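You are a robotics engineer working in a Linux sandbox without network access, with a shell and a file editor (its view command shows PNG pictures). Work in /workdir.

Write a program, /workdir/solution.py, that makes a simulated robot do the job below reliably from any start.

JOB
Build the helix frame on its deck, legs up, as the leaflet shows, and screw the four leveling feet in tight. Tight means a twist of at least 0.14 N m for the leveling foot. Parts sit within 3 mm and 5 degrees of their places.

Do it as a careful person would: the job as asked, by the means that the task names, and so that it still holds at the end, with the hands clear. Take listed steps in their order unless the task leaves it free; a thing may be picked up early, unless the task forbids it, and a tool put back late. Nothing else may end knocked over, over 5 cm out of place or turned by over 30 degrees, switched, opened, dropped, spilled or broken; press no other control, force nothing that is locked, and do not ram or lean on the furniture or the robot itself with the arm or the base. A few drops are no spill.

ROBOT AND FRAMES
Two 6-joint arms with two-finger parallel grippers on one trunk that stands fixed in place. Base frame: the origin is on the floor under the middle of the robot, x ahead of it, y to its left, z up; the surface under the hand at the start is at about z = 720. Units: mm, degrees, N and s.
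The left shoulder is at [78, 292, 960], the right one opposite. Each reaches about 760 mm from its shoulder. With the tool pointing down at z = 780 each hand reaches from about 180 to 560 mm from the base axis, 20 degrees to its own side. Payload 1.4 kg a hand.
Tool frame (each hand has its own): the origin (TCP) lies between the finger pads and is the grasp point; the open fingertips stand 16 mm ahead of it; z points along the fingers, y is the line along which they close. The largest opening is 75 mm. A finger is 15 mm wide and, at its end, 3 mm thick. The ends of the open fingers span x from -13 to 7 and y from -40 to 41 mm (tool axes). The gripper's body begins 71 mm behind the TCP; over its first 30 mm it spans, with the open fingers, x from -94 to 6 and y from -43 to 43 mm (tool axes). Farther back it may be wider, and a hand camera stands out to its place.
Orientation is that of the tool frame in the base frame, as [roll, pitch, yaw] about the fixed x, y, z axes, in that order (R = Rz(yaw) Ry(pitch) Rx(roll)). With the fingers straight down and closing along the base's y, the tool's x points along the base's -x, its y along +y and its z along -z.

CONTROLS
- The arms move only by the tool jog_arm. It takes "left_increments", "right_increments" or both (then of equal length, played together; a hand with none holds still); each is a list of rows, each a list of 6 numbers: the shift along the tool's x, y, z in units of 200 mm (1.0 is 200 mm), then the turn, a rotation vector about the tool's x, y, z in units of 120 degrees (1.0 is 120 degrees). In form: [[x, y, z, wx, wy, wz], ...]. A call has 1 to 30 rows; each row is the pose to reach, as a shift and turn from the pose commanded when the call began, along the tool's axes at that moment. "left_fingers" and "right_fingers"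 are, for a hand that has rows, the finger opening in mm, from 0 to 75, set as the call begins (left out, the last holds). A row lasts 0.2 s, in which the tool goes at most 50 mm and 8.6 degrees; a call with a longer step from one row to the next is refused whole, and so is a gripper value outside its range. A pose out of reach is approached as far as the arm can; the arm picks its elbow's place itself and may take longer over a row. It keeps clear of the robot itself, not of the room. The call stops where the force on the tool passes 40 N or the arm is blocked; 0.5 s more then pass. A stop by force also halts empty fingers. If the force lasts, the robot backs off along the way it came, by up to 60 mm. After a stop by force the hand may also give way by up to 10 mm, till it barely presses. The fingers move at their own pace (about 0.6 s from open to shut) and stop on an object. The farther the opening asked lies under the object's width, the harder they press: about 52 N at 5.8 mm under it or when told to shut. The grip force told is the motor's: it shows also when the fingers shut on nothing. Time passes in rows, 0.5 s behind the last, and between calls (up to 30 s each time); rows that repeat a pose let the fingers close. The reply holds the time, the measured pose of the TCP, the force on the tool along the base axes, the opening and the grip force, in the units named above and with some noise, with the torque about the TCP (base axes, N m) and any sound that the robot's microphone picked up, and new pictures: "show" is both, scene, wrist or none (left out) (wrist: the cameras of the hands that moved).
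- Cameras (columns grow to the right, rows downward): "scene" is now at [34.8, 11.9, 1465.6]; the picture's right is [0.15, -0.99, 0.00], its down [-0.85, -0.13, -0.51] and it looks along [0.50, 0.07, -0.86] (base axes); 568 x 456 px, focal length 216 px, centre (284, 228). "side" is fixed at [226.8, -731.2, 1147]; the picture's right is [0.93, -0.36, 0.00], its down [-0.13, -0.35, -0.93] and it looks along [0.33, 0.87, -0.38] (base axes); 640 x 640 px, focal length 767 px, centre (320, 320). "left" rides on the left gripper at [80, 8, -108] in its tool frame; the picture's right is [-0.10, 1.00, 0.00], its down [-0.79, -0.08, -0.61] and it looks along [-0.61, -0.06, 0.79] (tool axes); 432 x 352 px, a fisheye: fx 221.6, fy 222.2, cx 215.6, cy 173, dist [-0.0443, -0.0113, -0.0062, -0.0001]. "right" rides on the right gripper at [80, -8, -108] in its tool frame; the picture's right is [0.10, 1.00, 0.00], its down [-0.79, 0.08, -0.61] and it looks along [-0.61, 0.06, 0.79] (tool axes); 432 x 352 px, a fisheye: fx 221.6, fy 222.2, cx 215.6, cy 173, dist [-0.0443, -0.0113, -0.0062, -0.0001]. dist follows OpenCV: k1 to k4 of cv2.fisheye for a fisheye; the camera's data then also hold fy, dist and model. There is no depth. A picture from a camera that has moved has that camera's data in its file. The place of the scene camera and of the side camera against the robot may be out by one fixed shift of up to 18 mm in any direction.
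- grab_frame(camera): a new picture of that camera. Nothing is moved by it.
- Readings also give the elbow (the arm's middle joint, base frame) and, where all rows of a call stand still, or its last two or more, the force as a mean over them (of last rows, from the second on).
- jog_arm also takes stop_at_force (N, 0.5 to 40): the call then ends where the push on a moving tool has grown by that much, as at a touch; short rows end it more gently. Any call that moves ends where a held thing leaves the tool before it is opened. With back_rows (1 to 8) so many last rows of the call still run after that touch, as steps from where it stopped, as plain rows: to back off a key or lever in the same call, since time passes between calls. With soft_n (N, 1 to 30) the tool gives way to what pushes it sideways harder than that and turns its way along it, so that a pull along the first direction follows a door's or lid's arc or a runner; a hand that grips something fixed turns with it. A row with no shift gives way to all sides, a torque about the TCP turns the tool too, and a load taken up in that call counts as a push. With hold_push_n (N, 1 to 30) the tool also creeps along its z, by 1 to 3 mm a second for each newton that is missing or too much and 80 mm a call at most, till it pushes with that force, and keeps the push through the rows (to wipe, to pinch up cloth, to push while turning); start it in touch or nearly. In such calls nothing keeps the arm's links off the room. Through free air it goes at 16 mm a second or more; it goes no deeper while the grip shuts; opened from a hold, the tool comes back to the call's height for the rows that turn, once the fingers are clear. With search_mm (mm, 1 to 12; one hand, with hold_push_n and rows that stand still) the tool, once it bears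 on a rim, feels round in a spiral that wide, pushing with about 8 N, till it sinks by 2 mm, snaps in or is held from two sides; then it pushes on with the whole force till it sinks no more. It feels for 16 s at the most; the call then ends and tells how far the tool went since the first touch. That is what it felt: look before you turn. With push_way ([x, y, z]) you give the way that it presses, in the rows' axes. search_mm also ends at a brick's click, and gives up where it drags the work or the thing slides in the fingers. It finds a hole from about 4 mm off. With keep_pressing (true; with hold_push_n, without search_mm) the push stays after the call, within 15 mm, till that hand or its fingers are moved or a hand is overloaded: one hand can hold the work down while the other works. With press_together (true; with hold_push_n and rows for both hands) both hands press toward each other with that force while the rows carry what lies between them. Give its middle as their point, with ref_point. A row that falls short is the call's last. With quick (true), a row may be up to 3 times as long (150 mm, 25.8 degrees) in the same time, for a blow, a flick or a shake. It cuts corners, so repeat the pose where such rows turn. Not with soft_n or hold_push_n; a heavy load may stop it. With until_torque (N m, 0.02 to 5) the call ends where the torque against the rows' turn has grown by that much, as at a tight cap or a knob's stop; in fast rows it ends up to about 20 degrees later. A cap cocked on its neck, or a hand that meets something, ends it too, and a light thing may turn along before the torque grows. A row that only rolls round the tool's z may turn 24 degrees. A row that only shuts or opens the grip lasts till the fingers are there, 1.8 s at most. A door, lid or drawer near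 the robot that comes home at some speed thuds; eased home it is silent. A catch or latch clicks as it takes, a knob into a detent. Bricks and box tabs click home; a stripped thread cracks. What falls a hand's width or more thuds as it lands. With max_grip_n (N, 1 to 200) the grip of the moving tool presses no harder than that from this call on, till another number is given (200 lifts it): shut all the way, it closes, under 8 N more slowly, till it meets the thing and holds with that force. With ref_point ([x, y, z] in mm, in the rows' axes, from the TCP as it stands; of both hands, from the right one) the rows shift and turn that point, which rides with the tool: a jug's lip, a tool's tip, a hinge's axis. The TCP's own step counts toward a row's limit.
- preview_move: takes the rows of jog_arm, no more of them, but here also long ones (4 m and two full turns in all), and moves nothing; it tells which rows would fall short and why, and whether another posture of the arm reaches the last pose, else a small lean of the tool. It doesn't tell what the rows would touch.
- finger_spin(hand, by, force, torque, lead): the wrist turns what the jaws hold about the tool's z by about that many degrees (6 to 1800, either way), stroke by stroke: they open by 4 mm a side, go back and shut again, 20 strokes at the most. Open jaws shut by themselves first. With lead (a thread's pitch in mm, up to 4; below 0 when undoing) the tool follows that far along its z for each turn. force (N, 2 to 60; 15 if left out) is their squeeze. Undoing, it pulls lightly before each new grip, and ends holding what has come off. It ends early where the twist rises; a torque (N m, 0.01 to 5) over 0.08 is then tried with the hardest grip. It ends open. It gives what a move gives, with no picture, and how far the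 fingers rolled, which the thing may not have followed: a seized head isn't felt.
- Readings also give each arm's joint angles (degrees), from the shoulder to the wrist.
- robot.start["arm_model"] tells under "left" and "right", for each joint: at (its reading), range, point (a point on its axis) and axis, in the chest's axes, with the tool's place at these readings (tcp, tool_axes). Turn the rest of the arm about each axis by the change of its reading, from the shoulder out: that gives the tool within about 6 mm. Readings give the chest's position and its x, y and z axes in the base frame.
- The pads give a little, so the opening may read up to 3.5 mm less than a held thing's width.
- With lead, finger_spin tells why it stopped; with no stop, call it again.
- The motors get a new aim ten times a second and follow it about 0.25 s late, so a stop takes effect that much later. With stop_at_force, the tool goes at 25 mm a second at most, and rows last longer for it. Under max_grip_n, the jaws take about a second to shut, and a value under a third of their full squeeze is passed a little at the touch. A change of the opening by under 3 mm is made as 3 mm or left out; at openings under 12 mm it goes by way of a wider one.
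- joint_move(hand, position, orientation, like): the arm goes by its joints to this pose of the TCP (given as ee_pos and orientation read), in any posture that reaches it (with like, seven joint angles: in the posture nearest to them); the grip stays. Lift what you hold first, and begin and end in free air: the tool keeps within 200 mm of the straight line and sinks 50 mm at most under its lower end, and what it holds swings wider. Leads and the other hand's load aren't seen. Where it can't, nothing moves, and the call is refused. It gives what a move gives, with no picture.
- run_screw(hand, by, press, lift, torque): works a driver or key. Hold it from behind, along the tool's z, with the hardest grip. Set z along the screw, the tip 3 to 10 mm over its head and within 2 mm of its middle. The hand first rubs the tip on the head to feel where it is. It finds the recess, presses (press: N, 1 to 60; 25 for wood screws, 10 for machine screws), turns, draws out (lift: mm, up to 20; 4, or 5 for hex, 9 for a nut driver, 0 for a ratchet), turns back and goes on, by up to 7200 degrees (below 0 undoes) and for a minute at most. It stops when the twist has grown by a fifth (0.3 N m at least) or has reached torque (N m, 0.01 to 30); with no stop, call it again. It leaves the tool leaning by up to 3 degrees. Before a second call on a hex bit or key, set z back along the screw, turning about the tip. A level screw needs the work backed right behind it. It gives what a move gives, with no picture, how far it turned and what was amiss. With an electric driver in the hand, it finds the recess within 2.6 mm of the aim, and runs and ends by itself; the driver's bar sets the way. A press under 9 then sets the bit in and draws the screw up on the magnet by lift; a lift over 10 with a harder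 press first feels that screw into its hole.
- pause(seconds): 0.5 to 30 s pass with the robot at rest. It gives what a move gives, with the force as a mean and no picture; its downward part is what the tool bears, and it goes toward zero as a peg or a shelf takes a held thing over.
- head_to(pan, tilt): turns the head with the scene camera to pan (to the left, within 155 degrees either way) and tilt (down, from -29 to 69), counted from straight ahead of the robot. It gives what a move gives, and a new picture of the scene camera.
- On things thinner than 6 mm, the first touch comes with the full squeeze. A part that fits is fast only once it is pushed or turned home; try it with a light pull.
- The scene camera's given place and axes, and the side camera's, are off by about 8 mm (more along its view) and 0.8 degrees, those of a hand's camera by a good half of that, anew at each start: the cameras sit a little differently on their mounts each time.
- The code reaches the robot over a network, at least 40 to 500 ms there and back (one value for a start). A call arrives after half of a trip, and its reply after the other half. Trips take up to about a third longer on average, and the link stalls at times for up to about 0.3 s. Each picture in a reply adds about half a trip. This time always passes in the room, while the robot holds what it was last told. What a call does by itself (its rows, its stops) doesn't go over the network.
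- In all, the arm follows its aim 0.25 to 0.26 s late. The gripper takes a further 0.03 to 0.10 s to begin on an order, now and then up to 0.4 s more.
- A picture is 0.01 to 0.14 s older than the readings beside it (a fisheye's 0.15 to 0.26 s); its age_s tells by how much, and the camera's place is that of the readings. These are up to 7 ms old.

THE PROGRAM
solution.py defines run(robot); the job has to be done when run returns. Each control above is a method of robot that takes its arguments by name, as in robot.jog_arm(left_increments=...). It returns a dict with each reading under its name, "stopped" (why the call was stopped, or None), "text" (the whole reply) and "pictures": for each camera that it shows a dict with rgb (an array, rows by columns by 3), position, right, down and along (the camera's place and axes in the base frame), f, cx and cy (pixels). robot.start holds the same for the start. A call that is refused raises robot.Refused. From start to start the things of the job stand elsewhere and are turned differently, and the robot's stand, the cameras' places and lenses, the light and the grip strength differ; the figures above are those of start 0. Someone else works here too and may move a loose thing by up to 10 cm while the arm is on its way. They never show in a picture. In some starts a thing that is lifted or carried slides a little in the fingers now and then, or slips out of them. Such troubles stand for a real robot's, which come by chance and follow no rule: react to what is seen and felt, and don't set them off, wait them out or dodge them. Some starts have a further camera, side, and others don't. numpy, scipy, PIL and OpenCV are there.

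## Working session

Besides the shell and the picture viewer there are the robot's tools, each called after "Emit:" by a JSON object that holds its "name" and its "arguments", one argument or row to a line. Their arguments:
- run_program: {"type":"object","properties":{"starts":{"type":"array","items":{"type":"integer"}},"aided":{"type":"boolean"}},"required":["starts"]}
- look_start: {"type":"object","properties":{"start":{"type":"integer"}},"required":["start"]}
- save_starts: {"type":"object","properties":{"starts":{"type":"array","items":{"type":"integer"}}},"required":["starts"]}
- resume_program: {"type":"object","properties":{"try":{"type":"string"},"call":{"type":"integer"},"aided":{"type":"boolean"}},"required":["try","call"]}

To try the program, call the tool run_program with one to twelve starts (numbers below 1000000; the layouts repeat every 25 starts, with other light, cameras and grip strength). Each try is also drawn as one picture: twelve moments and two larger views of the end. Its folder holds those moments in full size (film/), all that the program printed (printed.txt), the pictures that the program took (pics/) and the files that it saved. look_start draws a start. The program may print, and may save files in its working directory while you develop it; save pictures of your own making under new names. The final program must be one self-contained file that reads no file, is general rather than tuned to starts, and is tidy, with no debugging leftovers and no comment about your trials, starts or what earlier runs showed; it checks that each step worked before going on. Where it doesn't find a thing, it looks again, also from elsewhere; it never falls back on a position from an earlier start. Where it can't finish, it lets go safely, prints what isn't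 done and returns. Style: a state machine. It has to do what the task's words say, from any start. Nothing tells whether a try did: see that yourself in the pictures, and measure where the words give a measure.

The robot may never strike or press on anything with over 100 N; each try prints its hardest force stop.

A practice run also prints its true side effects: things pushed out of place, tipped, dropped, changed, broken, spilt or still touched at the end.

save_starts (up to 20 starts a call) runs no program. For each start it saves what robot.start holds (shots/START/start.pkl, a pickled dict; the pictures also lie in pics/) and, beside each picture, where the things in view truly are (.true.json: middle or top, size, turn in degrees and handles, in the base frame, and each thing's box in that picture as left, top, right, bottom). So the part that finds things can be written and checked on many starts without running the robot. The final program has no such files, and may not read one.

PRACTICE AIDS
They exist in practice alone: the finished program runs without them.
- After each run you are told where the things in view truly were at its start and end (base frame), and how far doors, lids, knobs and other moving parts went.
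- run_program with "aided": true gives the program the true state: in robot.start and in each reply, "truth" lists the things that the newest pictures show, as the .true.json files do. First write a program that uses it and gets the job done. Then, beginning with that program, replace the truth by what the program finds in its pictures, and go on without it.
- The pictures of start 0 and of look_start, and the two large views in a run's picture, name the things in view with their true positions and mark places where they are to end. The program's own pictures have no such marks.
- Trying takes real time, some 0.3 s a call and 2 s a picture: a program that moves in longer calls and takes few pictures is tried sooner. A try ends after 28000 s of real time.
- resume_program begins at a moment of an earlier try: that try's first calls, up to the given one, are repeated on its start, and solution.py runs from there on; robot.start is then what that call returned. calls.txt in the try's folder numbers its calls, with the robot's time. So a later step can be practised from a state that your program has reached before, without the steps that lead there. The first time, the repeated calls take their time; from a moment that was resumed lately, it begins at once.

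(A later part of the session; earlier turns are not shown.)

```bash
cd /workdir/dev; cat src/60_arm.py src/62_relief.py src/63_feet.py src/64_wood.py src/70_screw.py
```

```text
# ---------------------------------------------------------------- moving an arm

SHAKE = np.array([0.3, 1.2, -1.1, 1.0, 0.6, 0.7])  # a swing, in degrees, that just frees each joint from its friction
DRAG = np.array([0.25, 0.9, 0.3, 0.55, 0.5, 0.35])  # how far friction holds each joint behind its aim
CALM = [*np.linspace(1.6, 0.6, 13), 0]  # swings that die away


class Arm:
    """Sends rows to one arm, and keeps track of the joint angles that its motors aim at."""

    def __init__(self, robot, world, hand):
        self.robot, self.world, self.hand = robot, world, hand
        self.chain = world.chains[hand]
        self.aim, self.synced = world.angles[hand], None
        self.droop = np.array([0, -0.08, -0.25, 0.15, 0, 0])
        self.reply = robot.start

    @property
    def angles(self):
        return self.world.angles[self.hand]

    @property
    def tool(self):
        return self.world.tool(self.hand)

    @property
    def opening(self):
        return self.world.openings[self.hand]

    @property
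    def sure(self):
        """Whether the aim is known exactly: a stop of either arm resets it to where the tool is."""
        return self.synced == self.world.stops and abs(self.aim - self.angles).max() < 2.5

    def take(self, reply):
        self.reply = reply
        self.world.read(reply)
        if reply["stopped"]:
            self.aim = self.angles
        return reply

    def jump(self, angles):
        """A move by the joints in free air, after which the aim is known exactly."""
        pose = self.chain.pose(angles)
        reply = self.robot.joint_move(hand=self.hand, position=pose[:3, 3].tolist(),
                                      orientation=to_euler(pose[:3, :3]).tolist(), like=np.insert(angles, 2, 0).tolist())
        self.aim, self.synced = angles, self.world.stops
        return self.take(reply)

    def rows(self, aims):
        back = inv(self.chain.pose(self.aim))
        steps = [back @ self.chain.pose(aim) for aim in aims]
        return [[*(step[:3, 3] / 200).tolist(), *(rotvec(step[:3, :3]) / 120).tolist()] for step in steps]

    def spaced(self, aims, most):
        """The aims, with more between them wherever a step would exceed most (mm, degrees)."""
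        out, last = [], self.aim
        for aim in aims:
            for count in itertools.count(1):
                poses = [self.chain.pose(q) for q in np.linspace(last, aim, count + 1)]
                steps = np.array([gap(a, b) for a, b in zip(poses, poses[1:])]).reshape(-1, 2, 3)
                if (np.linalg.norm(steps, axis=2) < most).all():
                    break
            out += list(np.linspace(last, aim, count + 1)[1:])
            last = aim
        return out

    def play(self, aims, fingers=None, show=False, **options):
        aims = self.spaced(aims, (44, 20 if options.get("quick") else 8.2))
        if fingers is not None:
            options[self.hand + "_fingers"] = float(fingers)
        for first in range(0, len(aims), 30):
            part = aims[first:first + 30]
            if show and first + 30 >= len(aims):
                options["show"] = "wrist"
            options[self.hand + "_increments"] = self.rows(part)
            reply = self.robot.jog_arm(**options)
            self.aim = part[-1]
            if self.take(reply)["stopped"]:
                break
        return self.reply

    def aims(self, poses):
        return [self.world.readings(self.hand, pose) + self.droop for pose in poses]

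    def shaken(self, poses, sizes=1.2):
        """Aims that swing about these poses, so that friction leaves no joint behind."""
        sizes = np.broadcast_to(sizes, len(poses)) * (-1) ** np.arange(len(poses))
        return [aim + SHAKE * size for aim, size in zip(self.aims(poses), sizes)]

    def led(self, poses):
        """Aims that run ahead of these poses by as much as friction holds each joint back."""
        aims = np.array(self.aims(poses))
        return list(aims + DRAG * np.tanh(np.gradient(aims, axis=0) / 0.15))

    def line(self, goal, step=12.0, start=None):
        """An even number of poses along the straight way from the tool, or from start, to goal."""
        start = self.tool if start is None else start
        way = gap(start, goal)
        count = 2 * max(1, math.ceil(max(norm(way[:3]) / step, norm(way[3:]) / 5) / 2))
        return [nudge(start, way * (k + 1) / count) for k in range(count)]

    def slide(self, goal, step=8.0, **options):
        """Goes straight to a pose, shaking itself free of friction, and stands still there."""
        line = self.line(goal, step)
        return self.play(self.shaken(line + [goal] * 2, [1.2] * len(line) + [0, 0]), **options)

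    def settle(self, goal, step=6.0, **options):
        """Goes straight to a pose in free air, comes to rest on it, and learns how far the arm droops there."""
        line = self.line(goal, step) if norm(gap(self.tool, goal)[:3]) > step else []
        reply = self.play(self.shaken(line + [goal] * len(CALM), [1.2] * len(line) + CALM), **options)
        miss = self.world.readings(self.hand, goal) - self.angles
        if abs(miss).max() < 1.0:
            self.droop = self.droop + 0.35 * miss
        return reply

    def reach(self, goal, near=1.5, tries=3, **options):
        """Settles again and again, aiming against its miss, till it is near a pose. Returns the miss in mm."""
        bias = np.zeros(6)
        for _ in range(tries):
            stopped = self.settle(nudge(goal, bias), **options)["stopped"]
            miss = gap(self.tool, goal)
            if stopped or norm(miss[:3]) < near:
                break
            bias += 0.4 * miss
        return norm(miss[:3])

    def relax(self):
        """Takes the aim back to where the tool is, so that it neither pushes nor pulls."""
        return self.play(self.shaken([self.tool] * 5, [1.2, 1.0, 0.8, 0.6, 0]))

    def grip(self, opening, **options):
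        return self.play([self.aim] * 3, fingers=opening, **options)

    def torque(self, point):
        """The torque, in N m, that acts on the tool about the plumb line through a point."""
        lever = (self.tool[:3, 3] - point) / 1000
        return self.reply[self.hand + "_torque"][2] + np.cross(lever, self.reply[self.hand + "_contact_force"])[2]
# ---------------------------------------------------------------- obstacles

class Relief:
    """The height of whatever stands on each spot of the table."""

    LOW, CELL, SIZE = np.array([-100.0, -850.0]), 2.0, (550, 850)

    def __init__(self, blocks):
        self.heights = np.full(self.SIZE, TABLE, np.float32)
        self.widened = {0: self.heights}
        for block in sorted(blocks, key=lambda block: block[:, 2].max()):
            outline = np.rint((block[:, 1::-1] - self.LOW[::-1]) * 16 / self.CELL).astype(np.int32)
            cv2.fillConvexPoly(self.heights, cv2.convexHull(outline), float(block[:, 2].max()), shift=4)

    def above(self, points, margin=0):
        """How high each point is over the things under it, these being widened by margin."""
        if margin not in self.widened:
            disc = cv2.getStructuringElement(cv2.MORPH_ELLIPSE, (2 * round(abs(margin) / self.CELL) + 1,) * 2)
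            self.widened[margin] = (cv2.dilate if margin > 0 else cv2.erode)(self.heights, disc)
        cell = np.clip(np.rint((points[..., :2] - self.LOW) / self.CELL), 0, np.array(self.SIZE) - 1).astype(int)
        return points[..., 2] - self.widened[margin][cell[..., 0], cell[..., 1]]

    def shows(self, eyes, points):
        """Whether nothing stands between eyes and what lies just over these points."""
        rays = eyes - points
        shares = np.geomspace(0.05, 0.7, 24).reshape(-1, *[1] * rays.ndim)
        return self.above(points + 12 * EZ + shares * rays).min(0) > 0


def fences(deck, joist_rack):
    """Blocks that keep the hands off the robot's own plate and shoulders, the leaflet behind the deck and the wall."""
    back = carry(deck, DECK.blocks[0])[:, 0].max() + 28
    left = carry(joist_rack, JOIST_RACK.blocks[0])[:, 1].max() + 90
    boxes = [box((-100, 145), span(0, 820), (TABLE, 865)), box((-100, 1000), (max(left, 440), 850), (TABLE, 1500))]
    boxes += [box((-100, 120), span(y, 120), (TABLE, 1050)) for y in (-300, 300)]
    boxes += [box((back + 0.4 * h, 1000), span(deck[1, 3] - 30, 520), (TABLE, TABLE + h + 20)) for h in range(0, 280, 20)]
    return [corners(block) for block in boxes]
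# ---------------------------------------------------------------- finding the feet

PAD_RADIUS = 11.2  # the raised disc on a foot's head
RIM_HIGH, RIM_LOW = 5.0, -5.0  # where the head's knurled wall ends
STABLE_TILTS = np.array([0, 48, 94, 180])  # on its stud, on stud and rim, on its rim, on its head
POSSIBLE, LIKELY, SURE = 0.55, 0.74, 0.86  # scores of a part that is sought
RIM = np.arange(28) * 2 * math.pi / 28


def lengthen(vectors):
    return vectors / (np.linalg.norm(vectors, axis=-1, keepdims=True) + 1e-9)


def spokes(axes, sight):
    """Unit vectors all round each axis, the first one square to the line of sight."""
    side = lengthen(np.cross(axes, sight + 1e-3))
    return np.cos(RIM)[:, None] * side[:, None] + np.sin(RIM)[:, None] * np.cross(axes, side)[:, None]


def darkness(rgb):
    """High on dark grey, low on wood even in shadow; shadows add a constant."""
    red, blue = np.log(rgb[..., 0] + 6), np.log(rgb[..., 2] + 6)
    return -(red + 0.7 * (red - blue))


class Patch:
    """What a view shows round one point, as by a plain camera that looks straight at it."""

    CELL, HALF = 0.7, 70

    def __init__(self, view, point):
        self.point, self.range = point, norm(point - view.pose[:3, 3])
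        self.axes = aligned(view.pose, unit(point - view.pose[:3, 3]))[:3, :3]
        steps = np.arange(-self.HALF, self.HALF + 1) * self.CELL
        pixels = view.pixels(point + steps[None, :, None] * self.axes[:, 0] + steps[:, None, None] * self.axes[:, 1])
        rgb, clear = view.sample(pixels), view.clear(pixels, view.open)
        self.dark = np.where(clear, darkness(rgb), np.nan)
        self.shine = np.where(clear, np.log(rgb[..., 2] + 6), np.nan)
        self.seen = clear[self.HALF - 22:self.HALF + 23, self.HALF - 22:self.HALF + 23].mean()
        self.step = max(1.0, 1.1 * self.range / view.focal[0])

    def at(self, image, points):
        xy = points[..., :2] * (self.range / self.CELL / (self.range + points[..., 2:])) + self.HALF + 0.5
        cell = np.clip(xy, 0, 2 * self.HALF).astype(np.int32)
        return image[cell[..., 1], cell[..., 0]]

    def contrast(self, image, points, outward, most):
        outward = lengthen(outward * (1, 1, 0)) * self.step
        return np.nan_to_num(np.clip((self.at(image, points - outward) - self.at(image, points + outward)) / most, -0.4, 1))

    def score(self, centres, axes):
        """How well feet with these middles of the head and axes (stud to pad) match the picture."""
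        centres, axes = (centres - self.point) @ self.axes, axes @ self.axes
        sight = lengthen(centres + (0, 0, self.range))
        facing = -(axes * sight).sum(1)
        round_ = spokes(axes, sight)
        toward = -(round_ * sight[:, None]).sum(2)
        end = np.where(toward * facing[:, None] > 0, -1, 1)
        rim = centres[:, None] + HEAD_RADIUS * round_ + np.where(end > 0, RIM_HIGH, RIM_LOW)[..., None] * axes[:, None]
        out = round_ * abs(facing)[:, None, None] + (end * abs(toward))[..., None] * axes[:, None] / (abs(facing) + 1e-3).clip(0.8)[:, None, None]
        flanks = round_[:, [0, 0, 14, 14]]
        sides = centres[:, None] + HEAD_RADIUS * flanks + np.array([2, -4, 2, -4])[:, None] * axes[:, None]
        total = 0.85 * self.contrast(self.dark, rim, out, 0.4).mean(1) + 0.15 * self.contrast(self.dark, sides, flanks, 0.4).mean(1)
        pad = centres[:, None] + PAD_RADIUS * round_ + HEAD / 2 * axes[:, None]
        total += 0.4 * self.contrast(self.shine, pad, round_, 0.35).mean(1) * np.clip(facing * 3, 0, 1)
        depths = np.array([3.0, 6.5, 10.0])
        stud = centres[:, None] - (HEAD / 2 + depths)[:, None] * axes[:, None]
        shown = (facing[:, None] < 0) | (depths * np.sqrt(1 - facing[:, None] ** 2) > 14 * facing[:, None])
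        beside = [self.at(self.shine, stud + sign * 7 * round_[:, :1]) for sign in (1, -1)]
        gleam = np.nan_to_num(np.clip((self.at(self.shine, stud) - np.maximum(*beside) - 0.1) / 0.5, -0.3, 1))
        return total + 0.45 * (gleam * shown).mean(1)


def resting(relief):
    """Sets feet of given places and axes down on what lies under them, and favours stable tilts."""
    rings = [(HEAD / 2, PAD_RADIUS), (RIM_HIGH, HEAD_RADIUS), (RIM_LOW - 1, HEAD_RADIUS), (-HEAD / 2 - STUD, STUD_RADIUS)]

    def rest(centres, axes):
        round_ = spokes(axes, EX)[:, ::2]
        gaps = np.array([relief.above(centres[:, None] + z * axes[:, None] + r * round_, -2).min(1) for z, r in rings])
        in_hole = (axes[:, 2] > 0.98) & (relief.above(centres * (1, 1, 0)) < -TABLE - 20)
        tilts = np.degrees(np.arccos(axes[:, 2].clip(-1, 1)))
        stable = np.exp(-((tilts[:, None] - STABLE_TILTS) / 6) ** 2).max(1)
        return centres - np.where(in_hole, gaps[2], gaps.min(0))[:, None] * EZ, 0.1 * stable
    return rest


def fit_foot(views, centre, axes, spread, swing, adjust):
    """The likeliest pose of a foot near centre with an axis near one of axes, and its score.

    spread is a matrix that turns unit noise into errors of place, swing the error of the axis.
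    """
    patches = [patch for patch in (Patch(view, centre) for view in views) if patch.seen > 0.3]
    if not patches:
        return None, 0.0
    rng = np.random.default_rng(0)
    centres, axes = np.tile(centre, (2400, 1)), np.resize(axes, (2400, 3))
    for scale, kept in ((1.0, 100), (0.4, 60), (0.25, 30), (0.15, 15), (0.08, 1)):
        noise = rng.normal(size=(2, len(axes), 3)) * scale * (np.arange(len(axes)) % 12 > 0)[:, None]
        centres, axes = centres + noise[0] @ spread.T, lengthen(axes + noise[1] @ swing.T)
        centres, favour = adjust(centres, axes)
        scores = sum(patch.score(centres, axes) for patch in patches) / sum(patch.seen for patch in patches)
        best = np.argsort(-scores - favour)[:kept]
        centres, axes = np.repeat(centres[best], 12, 0), np.repeat(axes[best], 12, 0)
    return aligned(shift(*centres[0]), axes[0]), scores[best[0]]


def any_axes():
    """Axes that a foot at rest may have."""
    tilts = np.radians([*np.repeat(STABLE_TILTS, (2, 3, 3, 2)), 20, 70, 125, 155])
    return np.array([(math.sin(t) * math.cos(y), math.sin(t) * math.sin(y), math.cos(t)) for y in RIM for t in tilts])


def fit_lying_foot(views, relief, centre, spreads):
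    """Fits a foot at rest, anew from the best place so far for each spread. Few views count for less than many."""
    views = [view for view in views if view.clear(view.pixels(centre), view.open) and relief.shows(view.pose[:3, 3], centre)]
    views = sorted(views, key=lambda view: norm(view.pose[:3, 3] - centre))[:4]
    best = shift(*centre), 0.0
    for spread in spreads:
        found = fit_foot(views, best[0][:3, 3], any_axes(), np.diag([spread, spread, 0]), 0.13 * np.eye(3), resting(relief))
        best = max(best, found, key=lambda entry: entry[1])
    return best[0], best[1] * len(views) / (len(views) + 0.4)


def fit_known_foot(views, pose, spread, swing):
    """Fits a foot close to a pose. A single view tells little of the distance, so that is then left nearly as it is."""
    sight = unit(pose[:3, 3] - views[0].pose[:3, 3])
    spread = spread * (np.eye(3) - 0.7 * np.outer(sight, sight) * (len(views) == 1))

    def near(centres, axes):
        off = ((centres - pose[:3, 3]) @ np.linalg.inv(spread)) ** 2
        return centres, -0.012 * (off.sum(1) + ((axes - pose[:3, 2]) ** 2).sum(1) / math.radians(swing) ** 2)

    return fit_foot(views, pose[:3, 3], pose[:3, 2], spread, math.radians(swing) * np.eye(3), near)


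def find_feet(views, relief, centre, radius):
    """Poses and scores, best first, of what may be feet at the dark spots of about their size round a point."""
    total, weight = np.zeros(GRID.shape[:2]), np.zeros(GRID.shape[:2])
    for view in views:
        pixels = view.pixels(np.dstack([GRID, np.full(GRID.shape[:2], TABLE + 16)]))
        dark, clear = darkness(view.sample(pixels)), view.clear(pixels, view.open)
        clear &= np.linalg.norm(GRID - view.pose[:2, 3], axis=-1) < 1.5 * (view.pose[2, 3] - TABLE)
        blob = cv2.morphologyEx(dark, cv2.MORPH_TOPHAT, cv2.getStructuringElement(cv2.MORPH_ELLIPSE, (13, 13)))
        total += cv2.GaussianBlur(np.minimum(blob, 0.8), (0, 0), 2.2) * clear
        weight += clear
    score = total / (weight + 0.5) * (np.linalg.norm(GRID - centre[:2], axis=-1) < radius)
    peaks = sorted(np.argwhere((score == ndimage.maximum_filter(score, 5)) & (score > 0.1)), key=lambda at: -score[tuple(at)])
    found = [fit_lying_foot(views, relief, np.r_[GRID[i, j], TABLE + 16], [5]) for i, j in peaks[:int(radius / 8)]]
    return sorted(found, key=lambda entry: -entry[1])
# ---------------------------------------------------------------- finding a stray joist or leg

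def fit_wood(world, part, views, pose, sigma):
    """The pose near the given one at which a joist or leg best fits these views, and its score."""
    eyes = [inv(view.pose) for view in views]
    others = [(item.shape, world.pose(item)) for item in world.items if item is not part and not item.lost]

    def layout(x):
        return [[(part.shape, eye @ pose @ twist(x), 1.0), *((shape, eye @ place, 0.0) for shape, place in others)] for eye in eyes]

    fit = Fit(views, layout, sigma).search(reach=16)
    share, amount = fit.support()
    return pose @ twist(fit.x), 1.5 * share * min(1.0, amount / 60)


def find_wood(world, part, views, relief, centre, radius):
    return []
# ---------------------------------------------------------------- turning a foot

TURNS = 1440.0  # degrees that a foot takes to run down its thread


class Turner:
    """Turns the foot in a leg about its own axis with one hand; yaws falls clockwise over one stroke."""

    def __init__(self, arm, foot, leg, tilt, yaws):
        self.arm, self.foot, self.leg, self.tilt, self.yaws = arm, foot, leg, tilt, yaws
        self.yaw, self.idling = yaws[0], [0.05]

    @property
    def top(self):
        return self.arm.world.pose(self.leg)[:3, 3]

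    @property
    def grips(self):
        return abs(self.arm.opening - 2 * HEAD_RADIUS + 1.5) < 3.5 and not self.arm.reply["stopped"]

    @property
    def twist(self):
        return self.arm.torque(self.top)

    @property
    def strain(self):
        """The twist, in N m, beyond what the wrist and the thread take while the foot runs freely."""
        return self.twist - np.median(self.idling)

    def tool(self, rise=0.0, yaw=None):
        height = HEAD / 2 + THREAD * max(0.0, 1 - self.foot.turned / TURNS) + 0.085 * self.tilt + rise
        return shift(*self.top + height * EZ) @ head_grasp(self.yaw if yaw is None else yaw, self.tilt, 3.5)

    def sweep(self, yaw, rise):
        yaws, self.yaw = np.linspace(self.yaw, yaw, 3 + int(abs(yaw - self.yaw) / 16)), yaw
        return self.arm.led([self.tool(rise, step) for step in yaws])[1:]

    def go_back(self, yaw):
        """Swings the open fingers to a yaw, and takes a picture there."""
        aims = self.sweep(yaw, 3)
        self.arm.play(aims + self.arm.shaken([self.tool()] * 9, [*np.linspace(1.5, 0.6, 8), 0]), show=True, quick=True)

    def turn(self, by):
        self.foot.turned += by
        aims = self.sweep(self.yaw - by, -2)
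        self.arm.play(aims if by > 5 else aims[-1:], quick=True)

    def release(self):
        self.arm.play(self.arm.shaken([shift(z=1.5) @ self.arm.tool] * 3, [1, 1, 0]), fingers=50)
```

```bash
cd /workdir/dev; cat src/30_view.py; cat devlib.py; cat t15.py | head -60
```

```text
# ---------------------------------------------------------------- pictures

class View:
    """One picture with its lens and the camera pose that came with it."""

    def __init__(self, picture):
        self.rgb = np.asarray(picture["rgb"])
        self.image = cv2.GaussianBlur(self.rgb.astype(np.float32), (0, 0), 0.6)
        self.focal = np.array([picture["f"], picture.get("fy", picture["f"])], float)
        self.centre = np.array([picture["cx"], picture["cy"]], float)
        self.dist = picture.get("dist")
        axes = np.array([picture["right"], picture["down"], picture["along"]], float).T
        self.given = rigid(square_up(axes), picture["position"])
        self.pose = self.given
        self.inside = np.zeros(self.rgb.shape[:2], bool)
        self.inside[3:-3, 3:-3] = True
        if self.dist is not None:
            rows, columns = np.indices(self.inside.shape)
            self.inside &= np.hypot(columns - self.centre[0], rows - self.centre[1]) < 0.95 * self.focal[0]
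        self.usable = self.open = self.inside & ~self._robot()

    def _robot(self):
        """The robot's large black parts, and the black corners of a fisheye picture."""
        top = self.image.max(2)
        chroma = top - self.image.min(2)
        white = np.percentile(top, 90)
        dark = ((top < 0.42 * white) & (chroma < 0.3 * top + 4)).astype(np.uint8)
        dark = cv2.morphologyEx(dark, cv2.MORPH_OPEN, np.ones((2, 2), np.uint8))
        _, labels, stats, _ = cv2.connectedComponentsWithStats(dark)
        large = stats[:, cv2.CC_STAT_AREA] > 2500
        large[0] = False
        return cv2.dilate(large[labels].astype(np.uint8), np.ones((7, 7), np.uint8)) > 0

    def _bend(self, angle):
        t = angle * angle
        k = self.dist
        return angle * (1 + t * (k[0] + t * (k[1] + t * (k[2] + t * k[3]))))

    def project(self, points):
        """Pixels of points given in the camera's frame."""
        xy, z = points[..., :2], points[..., 2:]
        if self.dist is None:
            return xy / np.maximum(z, 1.0) * self.focal + self.centre
        radius = np.linalg.norm(xy, axis=-1, keepdims=True) + 1e-9
        angle = np.arctan2(radius, z)
        bent = self._bend(np.minimum(angle, 1.3)) + np.maximum(angle - 1.3, 0)
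        return xy * bent / radius * self.focal + self.centre

    def rays(self, pixels):
        """Unit directions of pixels, in the camera's frame."""
        xy = (np.asarray(pixels, float) - self.centre) / self.focal
        radius = np.linalg.norm(xy, axis=-1, keepdims=True) + 1e-9
        angle = np.arctan(radius)
        if self.dist is not None:
            grid = np.linspace(0, 1.3, 400)
            angle = np.interp(radius, self._bend(grid), grid)
        return np.concatenate([xy / radius * np.sin(angle), np.cos(angle)], -1)

    def pixels(self, points):
        """Pixels of points given in the base frame."""
        return self.project(carry(inv(self.pose), points))

    def on_level(self, pixels, z):
        """Where the rays of these pixels meet the level z."""
        ray = self.rays(pixels) @ self.pose[:3, :3].T
        eye = self.pose[:3, 3]
        return eye + ray * (z - eye[2]) / np.minimum(ray[..., 2:], -1e-3)

    def sample(self, pixels, image=None):
        image = self.image if image is None else image
        flat = np.asarray(pixels, np.float32).reshape(-1, 2)
        padded = np.zeros((-(-max(len(flat), 1) // 512) * 512, 2), np.float32)
        padded[:len(flat)] = flat
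        out = cv2.remap(image, padded.reshape(-1, 512, 2), None, cv2.INTER_LINEAR, borderMode=cv2.BORDER_REPLICATE)
        return out.reshape(-1, *image.shape[2:])[:len(flat)].reshape(*np.shape(pixels)[:-1], *image.shape[2:])

    def clear(self, pixels, mask=None):
        mask = self.usable if mask is None else mask
        p = np.rint(pixels).astype(int)
        inside = (p >= 0).all(-1) & (p[..., 0] < mask.shape[1]) & (p[..., 1] < mask.shape[0])
        return inside & mask[p[..., 1].clip(0, mask.shape[0] - 1), p[..., 0].clip(0, mask.shape[1] - 1)]


# ---------------------------------------------------------------- fitting shapes to edges

class Trace:
    """The edge points of one shape that a view shows, and where the picture has them."""

    def __init__(self, view, bodies, index):
        shape, pose = bodies[index][:2]
        self.view, self.index, self.pose = view, index, pose
        self.weight = bodies[index][2]
        eye = inv(pose)[:3, 3]
        sight = eye - shape.points
        sight /= np.linalg.norm(sight, axis=1)[:, None]
        face, flank = (sight * shape.face).sum(1), (sight * shape.flank).sum(1)
        pixels = view.project(carry(pose, shape.points))
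        self.mask = view.inside if shape.black else view.usable
        pick = np.flatnonzero(((face > 0.1) | (flank > 0.1) & ~shape.flat) & view.clear(pixels, self.mask))
        for other, other_pose, _ in bodies:
            if len(pick) and not shape.black:
                into = inv(other_pose) @ pose
                pick = pick[~other.hides(carry(into, eye), carry(into, shape.points[pick]))]
        points = shape.points[pick]
        tangent = view.project(carry(pose, points + shape.along[pick])) - pixels[pick]
        scale = np.linalg.norm(tangent, axis=1) + 1e-9
        tangent /= scale[:, None]
        normal = tangent[:, ::-1] * (1, -1)
        outward = ((view.project(carry(pose, points + shape.flank[pick])) - pixels[pick]) * normal).sum(1)
        self.normal = normal * np.where(outward < 0, -1, 1)[:, None]
        self.tangent, self.points, self.pick, self.shape = tangent, points, pick, shape
        self.signed = shape.signed[pick] & ((face[pick] > 0.1) | shape.black)
        self.tint = shape.tint[pick]
        sliver = (abs(flank[pick] - 0.03) < 0.04) & ~shape.flat[pick] & (not shape.black)  # its two edges get mixed up
        self.trust = np.where(self.signed, 1.0, 0.5) * np.clip(scale / 0.7, 0.15, 1.0) * np.where(sliver, 0.3, 1.0)
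        self.start = pixels[pick]

    def scan(self, reach):
        """Edge strength along each point's normal, in steps of half a pixel."""
        steps = np.arange(-2 * reach - 2, 2 * reach + 3) / 2
        line = self.start[:, None] + steps[:, None] * self.normal[:, None]
        profile = sum(self.view.sample(line + side * self.tangent[:, None]) for side in (-1.2, 0, 1.2)) / 3
        drop = (profile[:, :-2] - profile[:, 2:]) / (profile[:, 1:-1].mean(2, keepdims=True) + 25)
        raw = profile[:, :-2] - profile[:, 2:]
        signed = self.signed[:, None]
        self.sharp = np.where(signed, (raw * self.tint[:, None]).sum(2), np.linalg.norm(raw, axis=2))
        self.strength = np.where(signed, (drop * self.tint[:, None]).sum(2), np.linalg.norm(drop, axis=2))
        self.strength = np.maximum(self.strength, 0) * self.view.clear(line[:, 1:-1], self.mask)
        self.steps = steps[1:-1]

    def match(self, reach):
        """Picks the likeliest edge within reach pixels of each point."""
        self.scan(reach)
        s = self.sharp
        peak = (s[:, 1:-1] >= s[:, :-2]) & (s[:, 1:-1] > s[:, 2:])
        strength = np.minimum(self.strength[:, 1:-1], 0.25) * peak
        best = (strength * np.exp(-0.5 * (self.steps[1:-1] / (0.7 * reach)) ** 2)).argmax(1)
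        rows = np.arange(len(s))
        a, b, c = (s[rows, best + i] for i in range(3))
        self.offset = self.steps[best + 1] + 0.25 * (a - c) / np.minimum(a - 2 * b + c, -1e-6)
        self.quality = np.clip((strength[rows, best] - 0.025) / 0.1, 0, 1)
        self.offset[self.quality == 0] = 0

    def sensitivity(self):
        """Pixels that each point moves along its normal as the shape shifts and turns (mm, degrees)."""
        seen = carry(self.pose, self.points)
        slope = np.array([((self.view.project(seen + 0.01 * axis) - self.start) * self.normal).sum(1) / 0.01
                          for axis in np.eye(3)]).T
        return np.hstack([slope, np.radians(np.cross(seen - self.pose[:3, 3], slope))])


class Fit:
    """Fits parameters so that shapes lie on the edges that one or more views show.

    layout(x) gives, for each view, a list of (shape, pose in the camera's frame, weight); a
    shape of weight 0 only hides others. sigma is how far each parameter is likely to be from 0.
    """

    def __init__(self, views, layout, sigma, start=None):
        self.views, self.layout = views, layout
        self.sigma = np.array(sigma, float)
        self.x = np.zeros(len(sigma)) if start is None else np.array(start, float)
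        self.motions = None

    def _trace(self):
        self.traces = [(v, Trace(view, bodies, i))
                       for v, (view, bodies) in enumerate(zip(self.views, self.layout(self.x)))
                       for i, body in enumerate(bodies) if body[2] > 0]

    def _jacobian(self):
        if self.motions is None:
            scenes = [self.layout(self.x + step) for step in np.eye(len(self.x)) * 0.01]
            self.motions = [np.array([gap(t.pose, scene[v][t.index][1]) for scene in scenes]).T / 0.01
                            for v, t in self.traces]
        return np.vstack([t.sensitivity() @ motion for (_, t), motion in zip(self.traces, self.motions)])

    def _joined(self, name):
        return np.concatenate([getattr(t, name) for _, t in self.traces])

    def refine(self, reaches=(6, 4, 3, 2, 2)):
        self.motions = None
        for reach in reaches:
            self._trace()
            for _, trace in self.traces:
                trace.match(reach)
            jacobian, offset = self._jacobian(), self._joined("offset")
            base = np.concatenate([t.quality * t.trust * t.weight for _, t in self.traces])
            step = np.zeros(len(self.x))
            for width in np.geomspace(0.6 * reach, 0.22 * reach, 5):
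                weight = base / (1 + ((offset - jacobian @ step) / width) ** 2) ** 2
                self.normal = jacobian.T @ (jacobian * weight[:, None]) + np.diag(self.sigma ** -2)
                step = np.linalg.solve(self.normal, jacobian.T @ (weight * offset) - self.x / self.sigma ** 2)
            self.x = self.x + step
            rest = np.split(offset - jacobian @ step, np.cumsum([len(t.points) for _, t in self.traces])[:-1])
            for (_, trace), residual in zip(self.traces, rest):
                trace.residual = residual
                trace.good = (abs(residual) < 0.8) & (trace.quality > 0.15)
        self.spread = np.sqrt(np.diag(np.linalg.inv(self.normal)))
        return self

    def support(self, index=None, view=None):
        """The share of the visible edge that was found where it should be, and its amount."""
        chosen = [t for v, t in self.traces if index in (None, t.index) and view in (None, v)]
        found = sum((t.trust * t.good).sum() for t in chosen)
        return found / (sum(t.trust.sum() for t in chosen) + 1e-6), found

    def search(self, scale=1.0, reach=24, seeds=3, draws=1500):
        """Looks for the best fit within about scale times sigma of the present parameters."""
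        self._trace()
        for _, trace in self.traces:
            trace.scan(reach)
        trust = np.concatenate([t.trust * t.weight for _, t in self.traces]).astype(np.float32)
        if len(trust) < 10:
            return self.refine((2,))
        strength = np.minimum(self._joined("strength"), 0.15)
        jacobian = (2 * self._jacobian()).astype(np.float32)
        rng = np.random.default_rng(0)
        few = rng.permutation(len(trust))[:400]
        strength, jacobian, trust = strength[few], jacobian[few], trust[few]
        rows, middle = np.arange(len(few))[:, None], strength.shape[1] // 2
        sigma = self.sigma * scale

        def scores(steps, blur):
            table = ndimage.gaussian_filter1d(ndimage.maximum_filter1d(strength, int(blur) + 1), blur, mode="constant")
            table[:, [0, -1]] = 0
            at = np.rint(jacobian @ steps.T.astype(np.float32) + middle).astype(int).clip(0, 2 * middle)
            return trust @ table[rows, at] / trust.sum() - 0.0005 * ((steps / sigma) ** 2).sum(1)

        steps = rng.normal(size=(draws, len(sigma))) * sigma
        steps[0] = 0
        for blur in (6.0, 4.0, 3.0, 2.0):
            steps = steps[np.argsort(-scores(steps, blur))[:draws // 25]]
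            shape = np.linalg.inv(jacobian.T @ jacobian / (len(few) * blur ** 2) + np.diag(sigma ** -2.0))
            jitter = rng.normal(size=(len(steps) * 24, len(sigma))) @ np.linalg.cholesky(shape).T * 0.6
            steps = np.vstack([steps, np.repeat(steps, 24, axis=0) + jitter])
        starts = []
        for step in steps[np.argsort(-scores(steps, 2.0))]:
            if all(np.std(jacobian @ (step - other)) > 5 for other in starts):
                starts.append(step)
            if len(starts) == seeds:
                break
        origin, results = self.x, []
        for step in starts:
            self.x = origin + step
            share, amount = self.refine((5, 3, 2)).support()
            results.append((share * amount ** 0.5, self.x))
        self.x = max(results, key=lambda result: result[0])[1]
        return self.refine((3, 2, 2))
import glob, json, pickle, os, sys
def source(skip=()):
    return '\n\n'.join(open(f).read() for f in sorted(glob.glob('/workdir/dev/src/*.py')) if os.path.basename(f)[:2] not in skip)
for _f in sorted(glob.glob('/workdir/dev/src/*.py')):
    exec(compile(open(_f).read(),_f,'exec'))
np.set_printoptions(precision=2,suppress=True,linewidth=170)
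def loadpic(base):
    p=json.load(open(base+'.json')); p['rgb']=cv2.imread(base+'.png')[:,:,::-1].copy(); return p
def things(s):
    seen={}
    for f in sorted(glob.glob(f'/workdir/shots/{s}/pics/*.true.json')):
        for t in json.load(open(f))['things']: seen[(t['name'],tuple(t['centre']))]=t
    return list(seen.values())
def overlay(fit,v=0,sc=2):
    view=fit.views[v]
    im=cv2.resize(view.rgb[:,:,::-1],None,fx=sc,fy=sc,interpolation=cv2.INTER_CUBIC).copy()
    scene=fit.layout(fit.x)
    for k,t in fit.traces:
        if k!=v: continue
        uv=view.project(carry(scene[v][t.index][1],t.points))
        for p,g in zip(uv,t.good):
            c=np.rint((p+0.5)*sc-0.5).astype(int)
            cv2.circle(im,(int(c[0]),int(c[1])),1,(0,200,0) if g else (255,0,255),-1)
    return im
def sheet(ims,cols,path='/tmp/a.png'):
    h=max(i.shape[0] for i in ims);w=max(i.shape[1] for i in ims)
    out=np.zeros((h*(-(-len(ims)//cols)),w*cols,3),np.uint8)
    for k,i in enumerate(ims): out[k//cols*h:k//cols*h+i.shape[0],k%cols*w:k%cols*w+i.shape[1]]=i
    cv2.imwrite(path,out)
def records(run):
    import glob
    d=run if os.path.isdir(str(run)) else glob.glob(f'/workdir/runs/{run}*')[0]
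    out=[];f=open(d+'/rec.pkl','rb')
    while True:
        try: n,k,r=pickle.load(f)
        except Exception: break
        for p in (r.get('pictures') or {}).values(): p['rgb']=cv2.imdecode(p['rgb'],1)
        out.append((n,k,r))
    return out
from devlib import *
import time
EDGE=[266,334,190,326,214,298,210,270,190,246,202,206,250,246,274,326,242,270,206,246,358,182,262,218,274]
def truth_frames(s):
    T=things(s);t=[t for t in T if t['name']=='frame deck'][0];D=planar(*t['centre'][:2],720,t['yaw'])
    J=np.array(sorted([t['centre'] for t in T if 'joist' in t['name'] and 'rack' not in t['name']],key=lambda c:c[1]));d=J[-1]-J[0]
    JR=planar(*J.mean(0)[:2],720,np.degrees(np.arctan2(-d[0],d[1])))
    L=np.array(sorted([t['centre'] for t in T if t['name']=='frame leg']));d=L[-1]-L[0]
    LR=planar(*L.mean(0)[:2],720,np.degrees(np.arctan2(d[1],d[0])))@shift(0,50)
    return D,JR,LR
def true_feet(s):
    LR=truth_frames(s)[2];out=[];fit=pickle.load(open('/workdir/dev/feet_fit.pkl','rb'))
    for k,t in enumerate(t for t in things(s) if 'foot' in t['name']):
        y=carry(inv(LR),t['centre'])[1];d=fit[s,k][:3,2]*(1,1,0) if (s,k) in fit else np.array([.2,1 if y>50 else -1,0])
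        a=np.radians(t['tilt']);out.append(aligned(shift(*t['centre']),LR[:3,:3]@(unit(d)*np.sin(a)+EZ*np.cos(a)))@shift(z=6))
    return out
def setup(s,dx=0,dy=0):
    W=World(pickle.load(open(f'/workdir/shots/{s}/start.pkl','rb')));D,JR,LR=truth_frames(s)
    W.place('deck',shift(dx,dy)@D);W.place('joist rack',JR);W.place('leg rack',LR)
    W.items=[Item('deck',DECK,'deck',np.eye(4)),Item('rack',JOIST_RACK,'joist rack',np.eye(4)),Item('rack',LEG_RACK,'leg rack',np.eye(4))]
    W.items+=[Item(k,KINDS[k].shape,'joist rack',b) for k,b in JOIST_BERTHS]+[Item('leg',LEG,'leg rack',b) for b in LEG_BERTHS]
    for t in things(s):
        if 'foot' in t['name']:
            P=planar(*t['centre'],t['yaw']*1.0)@turn(y=t['tilt'])
            W.items.append(Item('foot',FOOT,'table',shift(z=-TABLE)@P@shift(z=6 if t['tilt']!=48 else 3)))
    P=Planner(W);P.fences=fences(D,JR);return W,P,D
def simulate(W,P):
    out=[]
    for name,kind in KINDS.items():
        parts=[i for i in W.items if i.kind==name];seats=list(range(len(kind.seats)));txt=''
        while parts:
            r=P.next_route(parts,seats)
            if r is None: txt+=f' FAIL{len(parts)}';break
            txt+=f" {r.hand[0].upper()}{'p' if r.passed else 'r' if r.stop!=r.seat else ''}{r.score:.0f}"
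            r.part.parent,r.part.pose='deck',kind.seats[r.seat];parts.remove(r.part);seats.remove(r.seat)
        out.append(txt)
    return '|'.join(out)
def strokes(W):
    out=[]
    for S in KINDS['foot'].seats:
        T=np.array([W.frame('deck')@S@head_grasp(y,0) for y in range(0,360,10)])
        out.append(max((W.room(h,T)>7).sum()*10 for h in HANDS))
    return out
if __name__=='__main__':
  for s in map(int,sys.argv[1:]):
    D=truth_frames(s)[0];dx=min(0,max(EDGE[s]+105,370)-D[0,3]);t=time.time()
    W,P,D=setup(s,dx);print(s,D[:2,3].round(),int(dx),simulate(W,P),strokes(W),round(time.time()-t))
```

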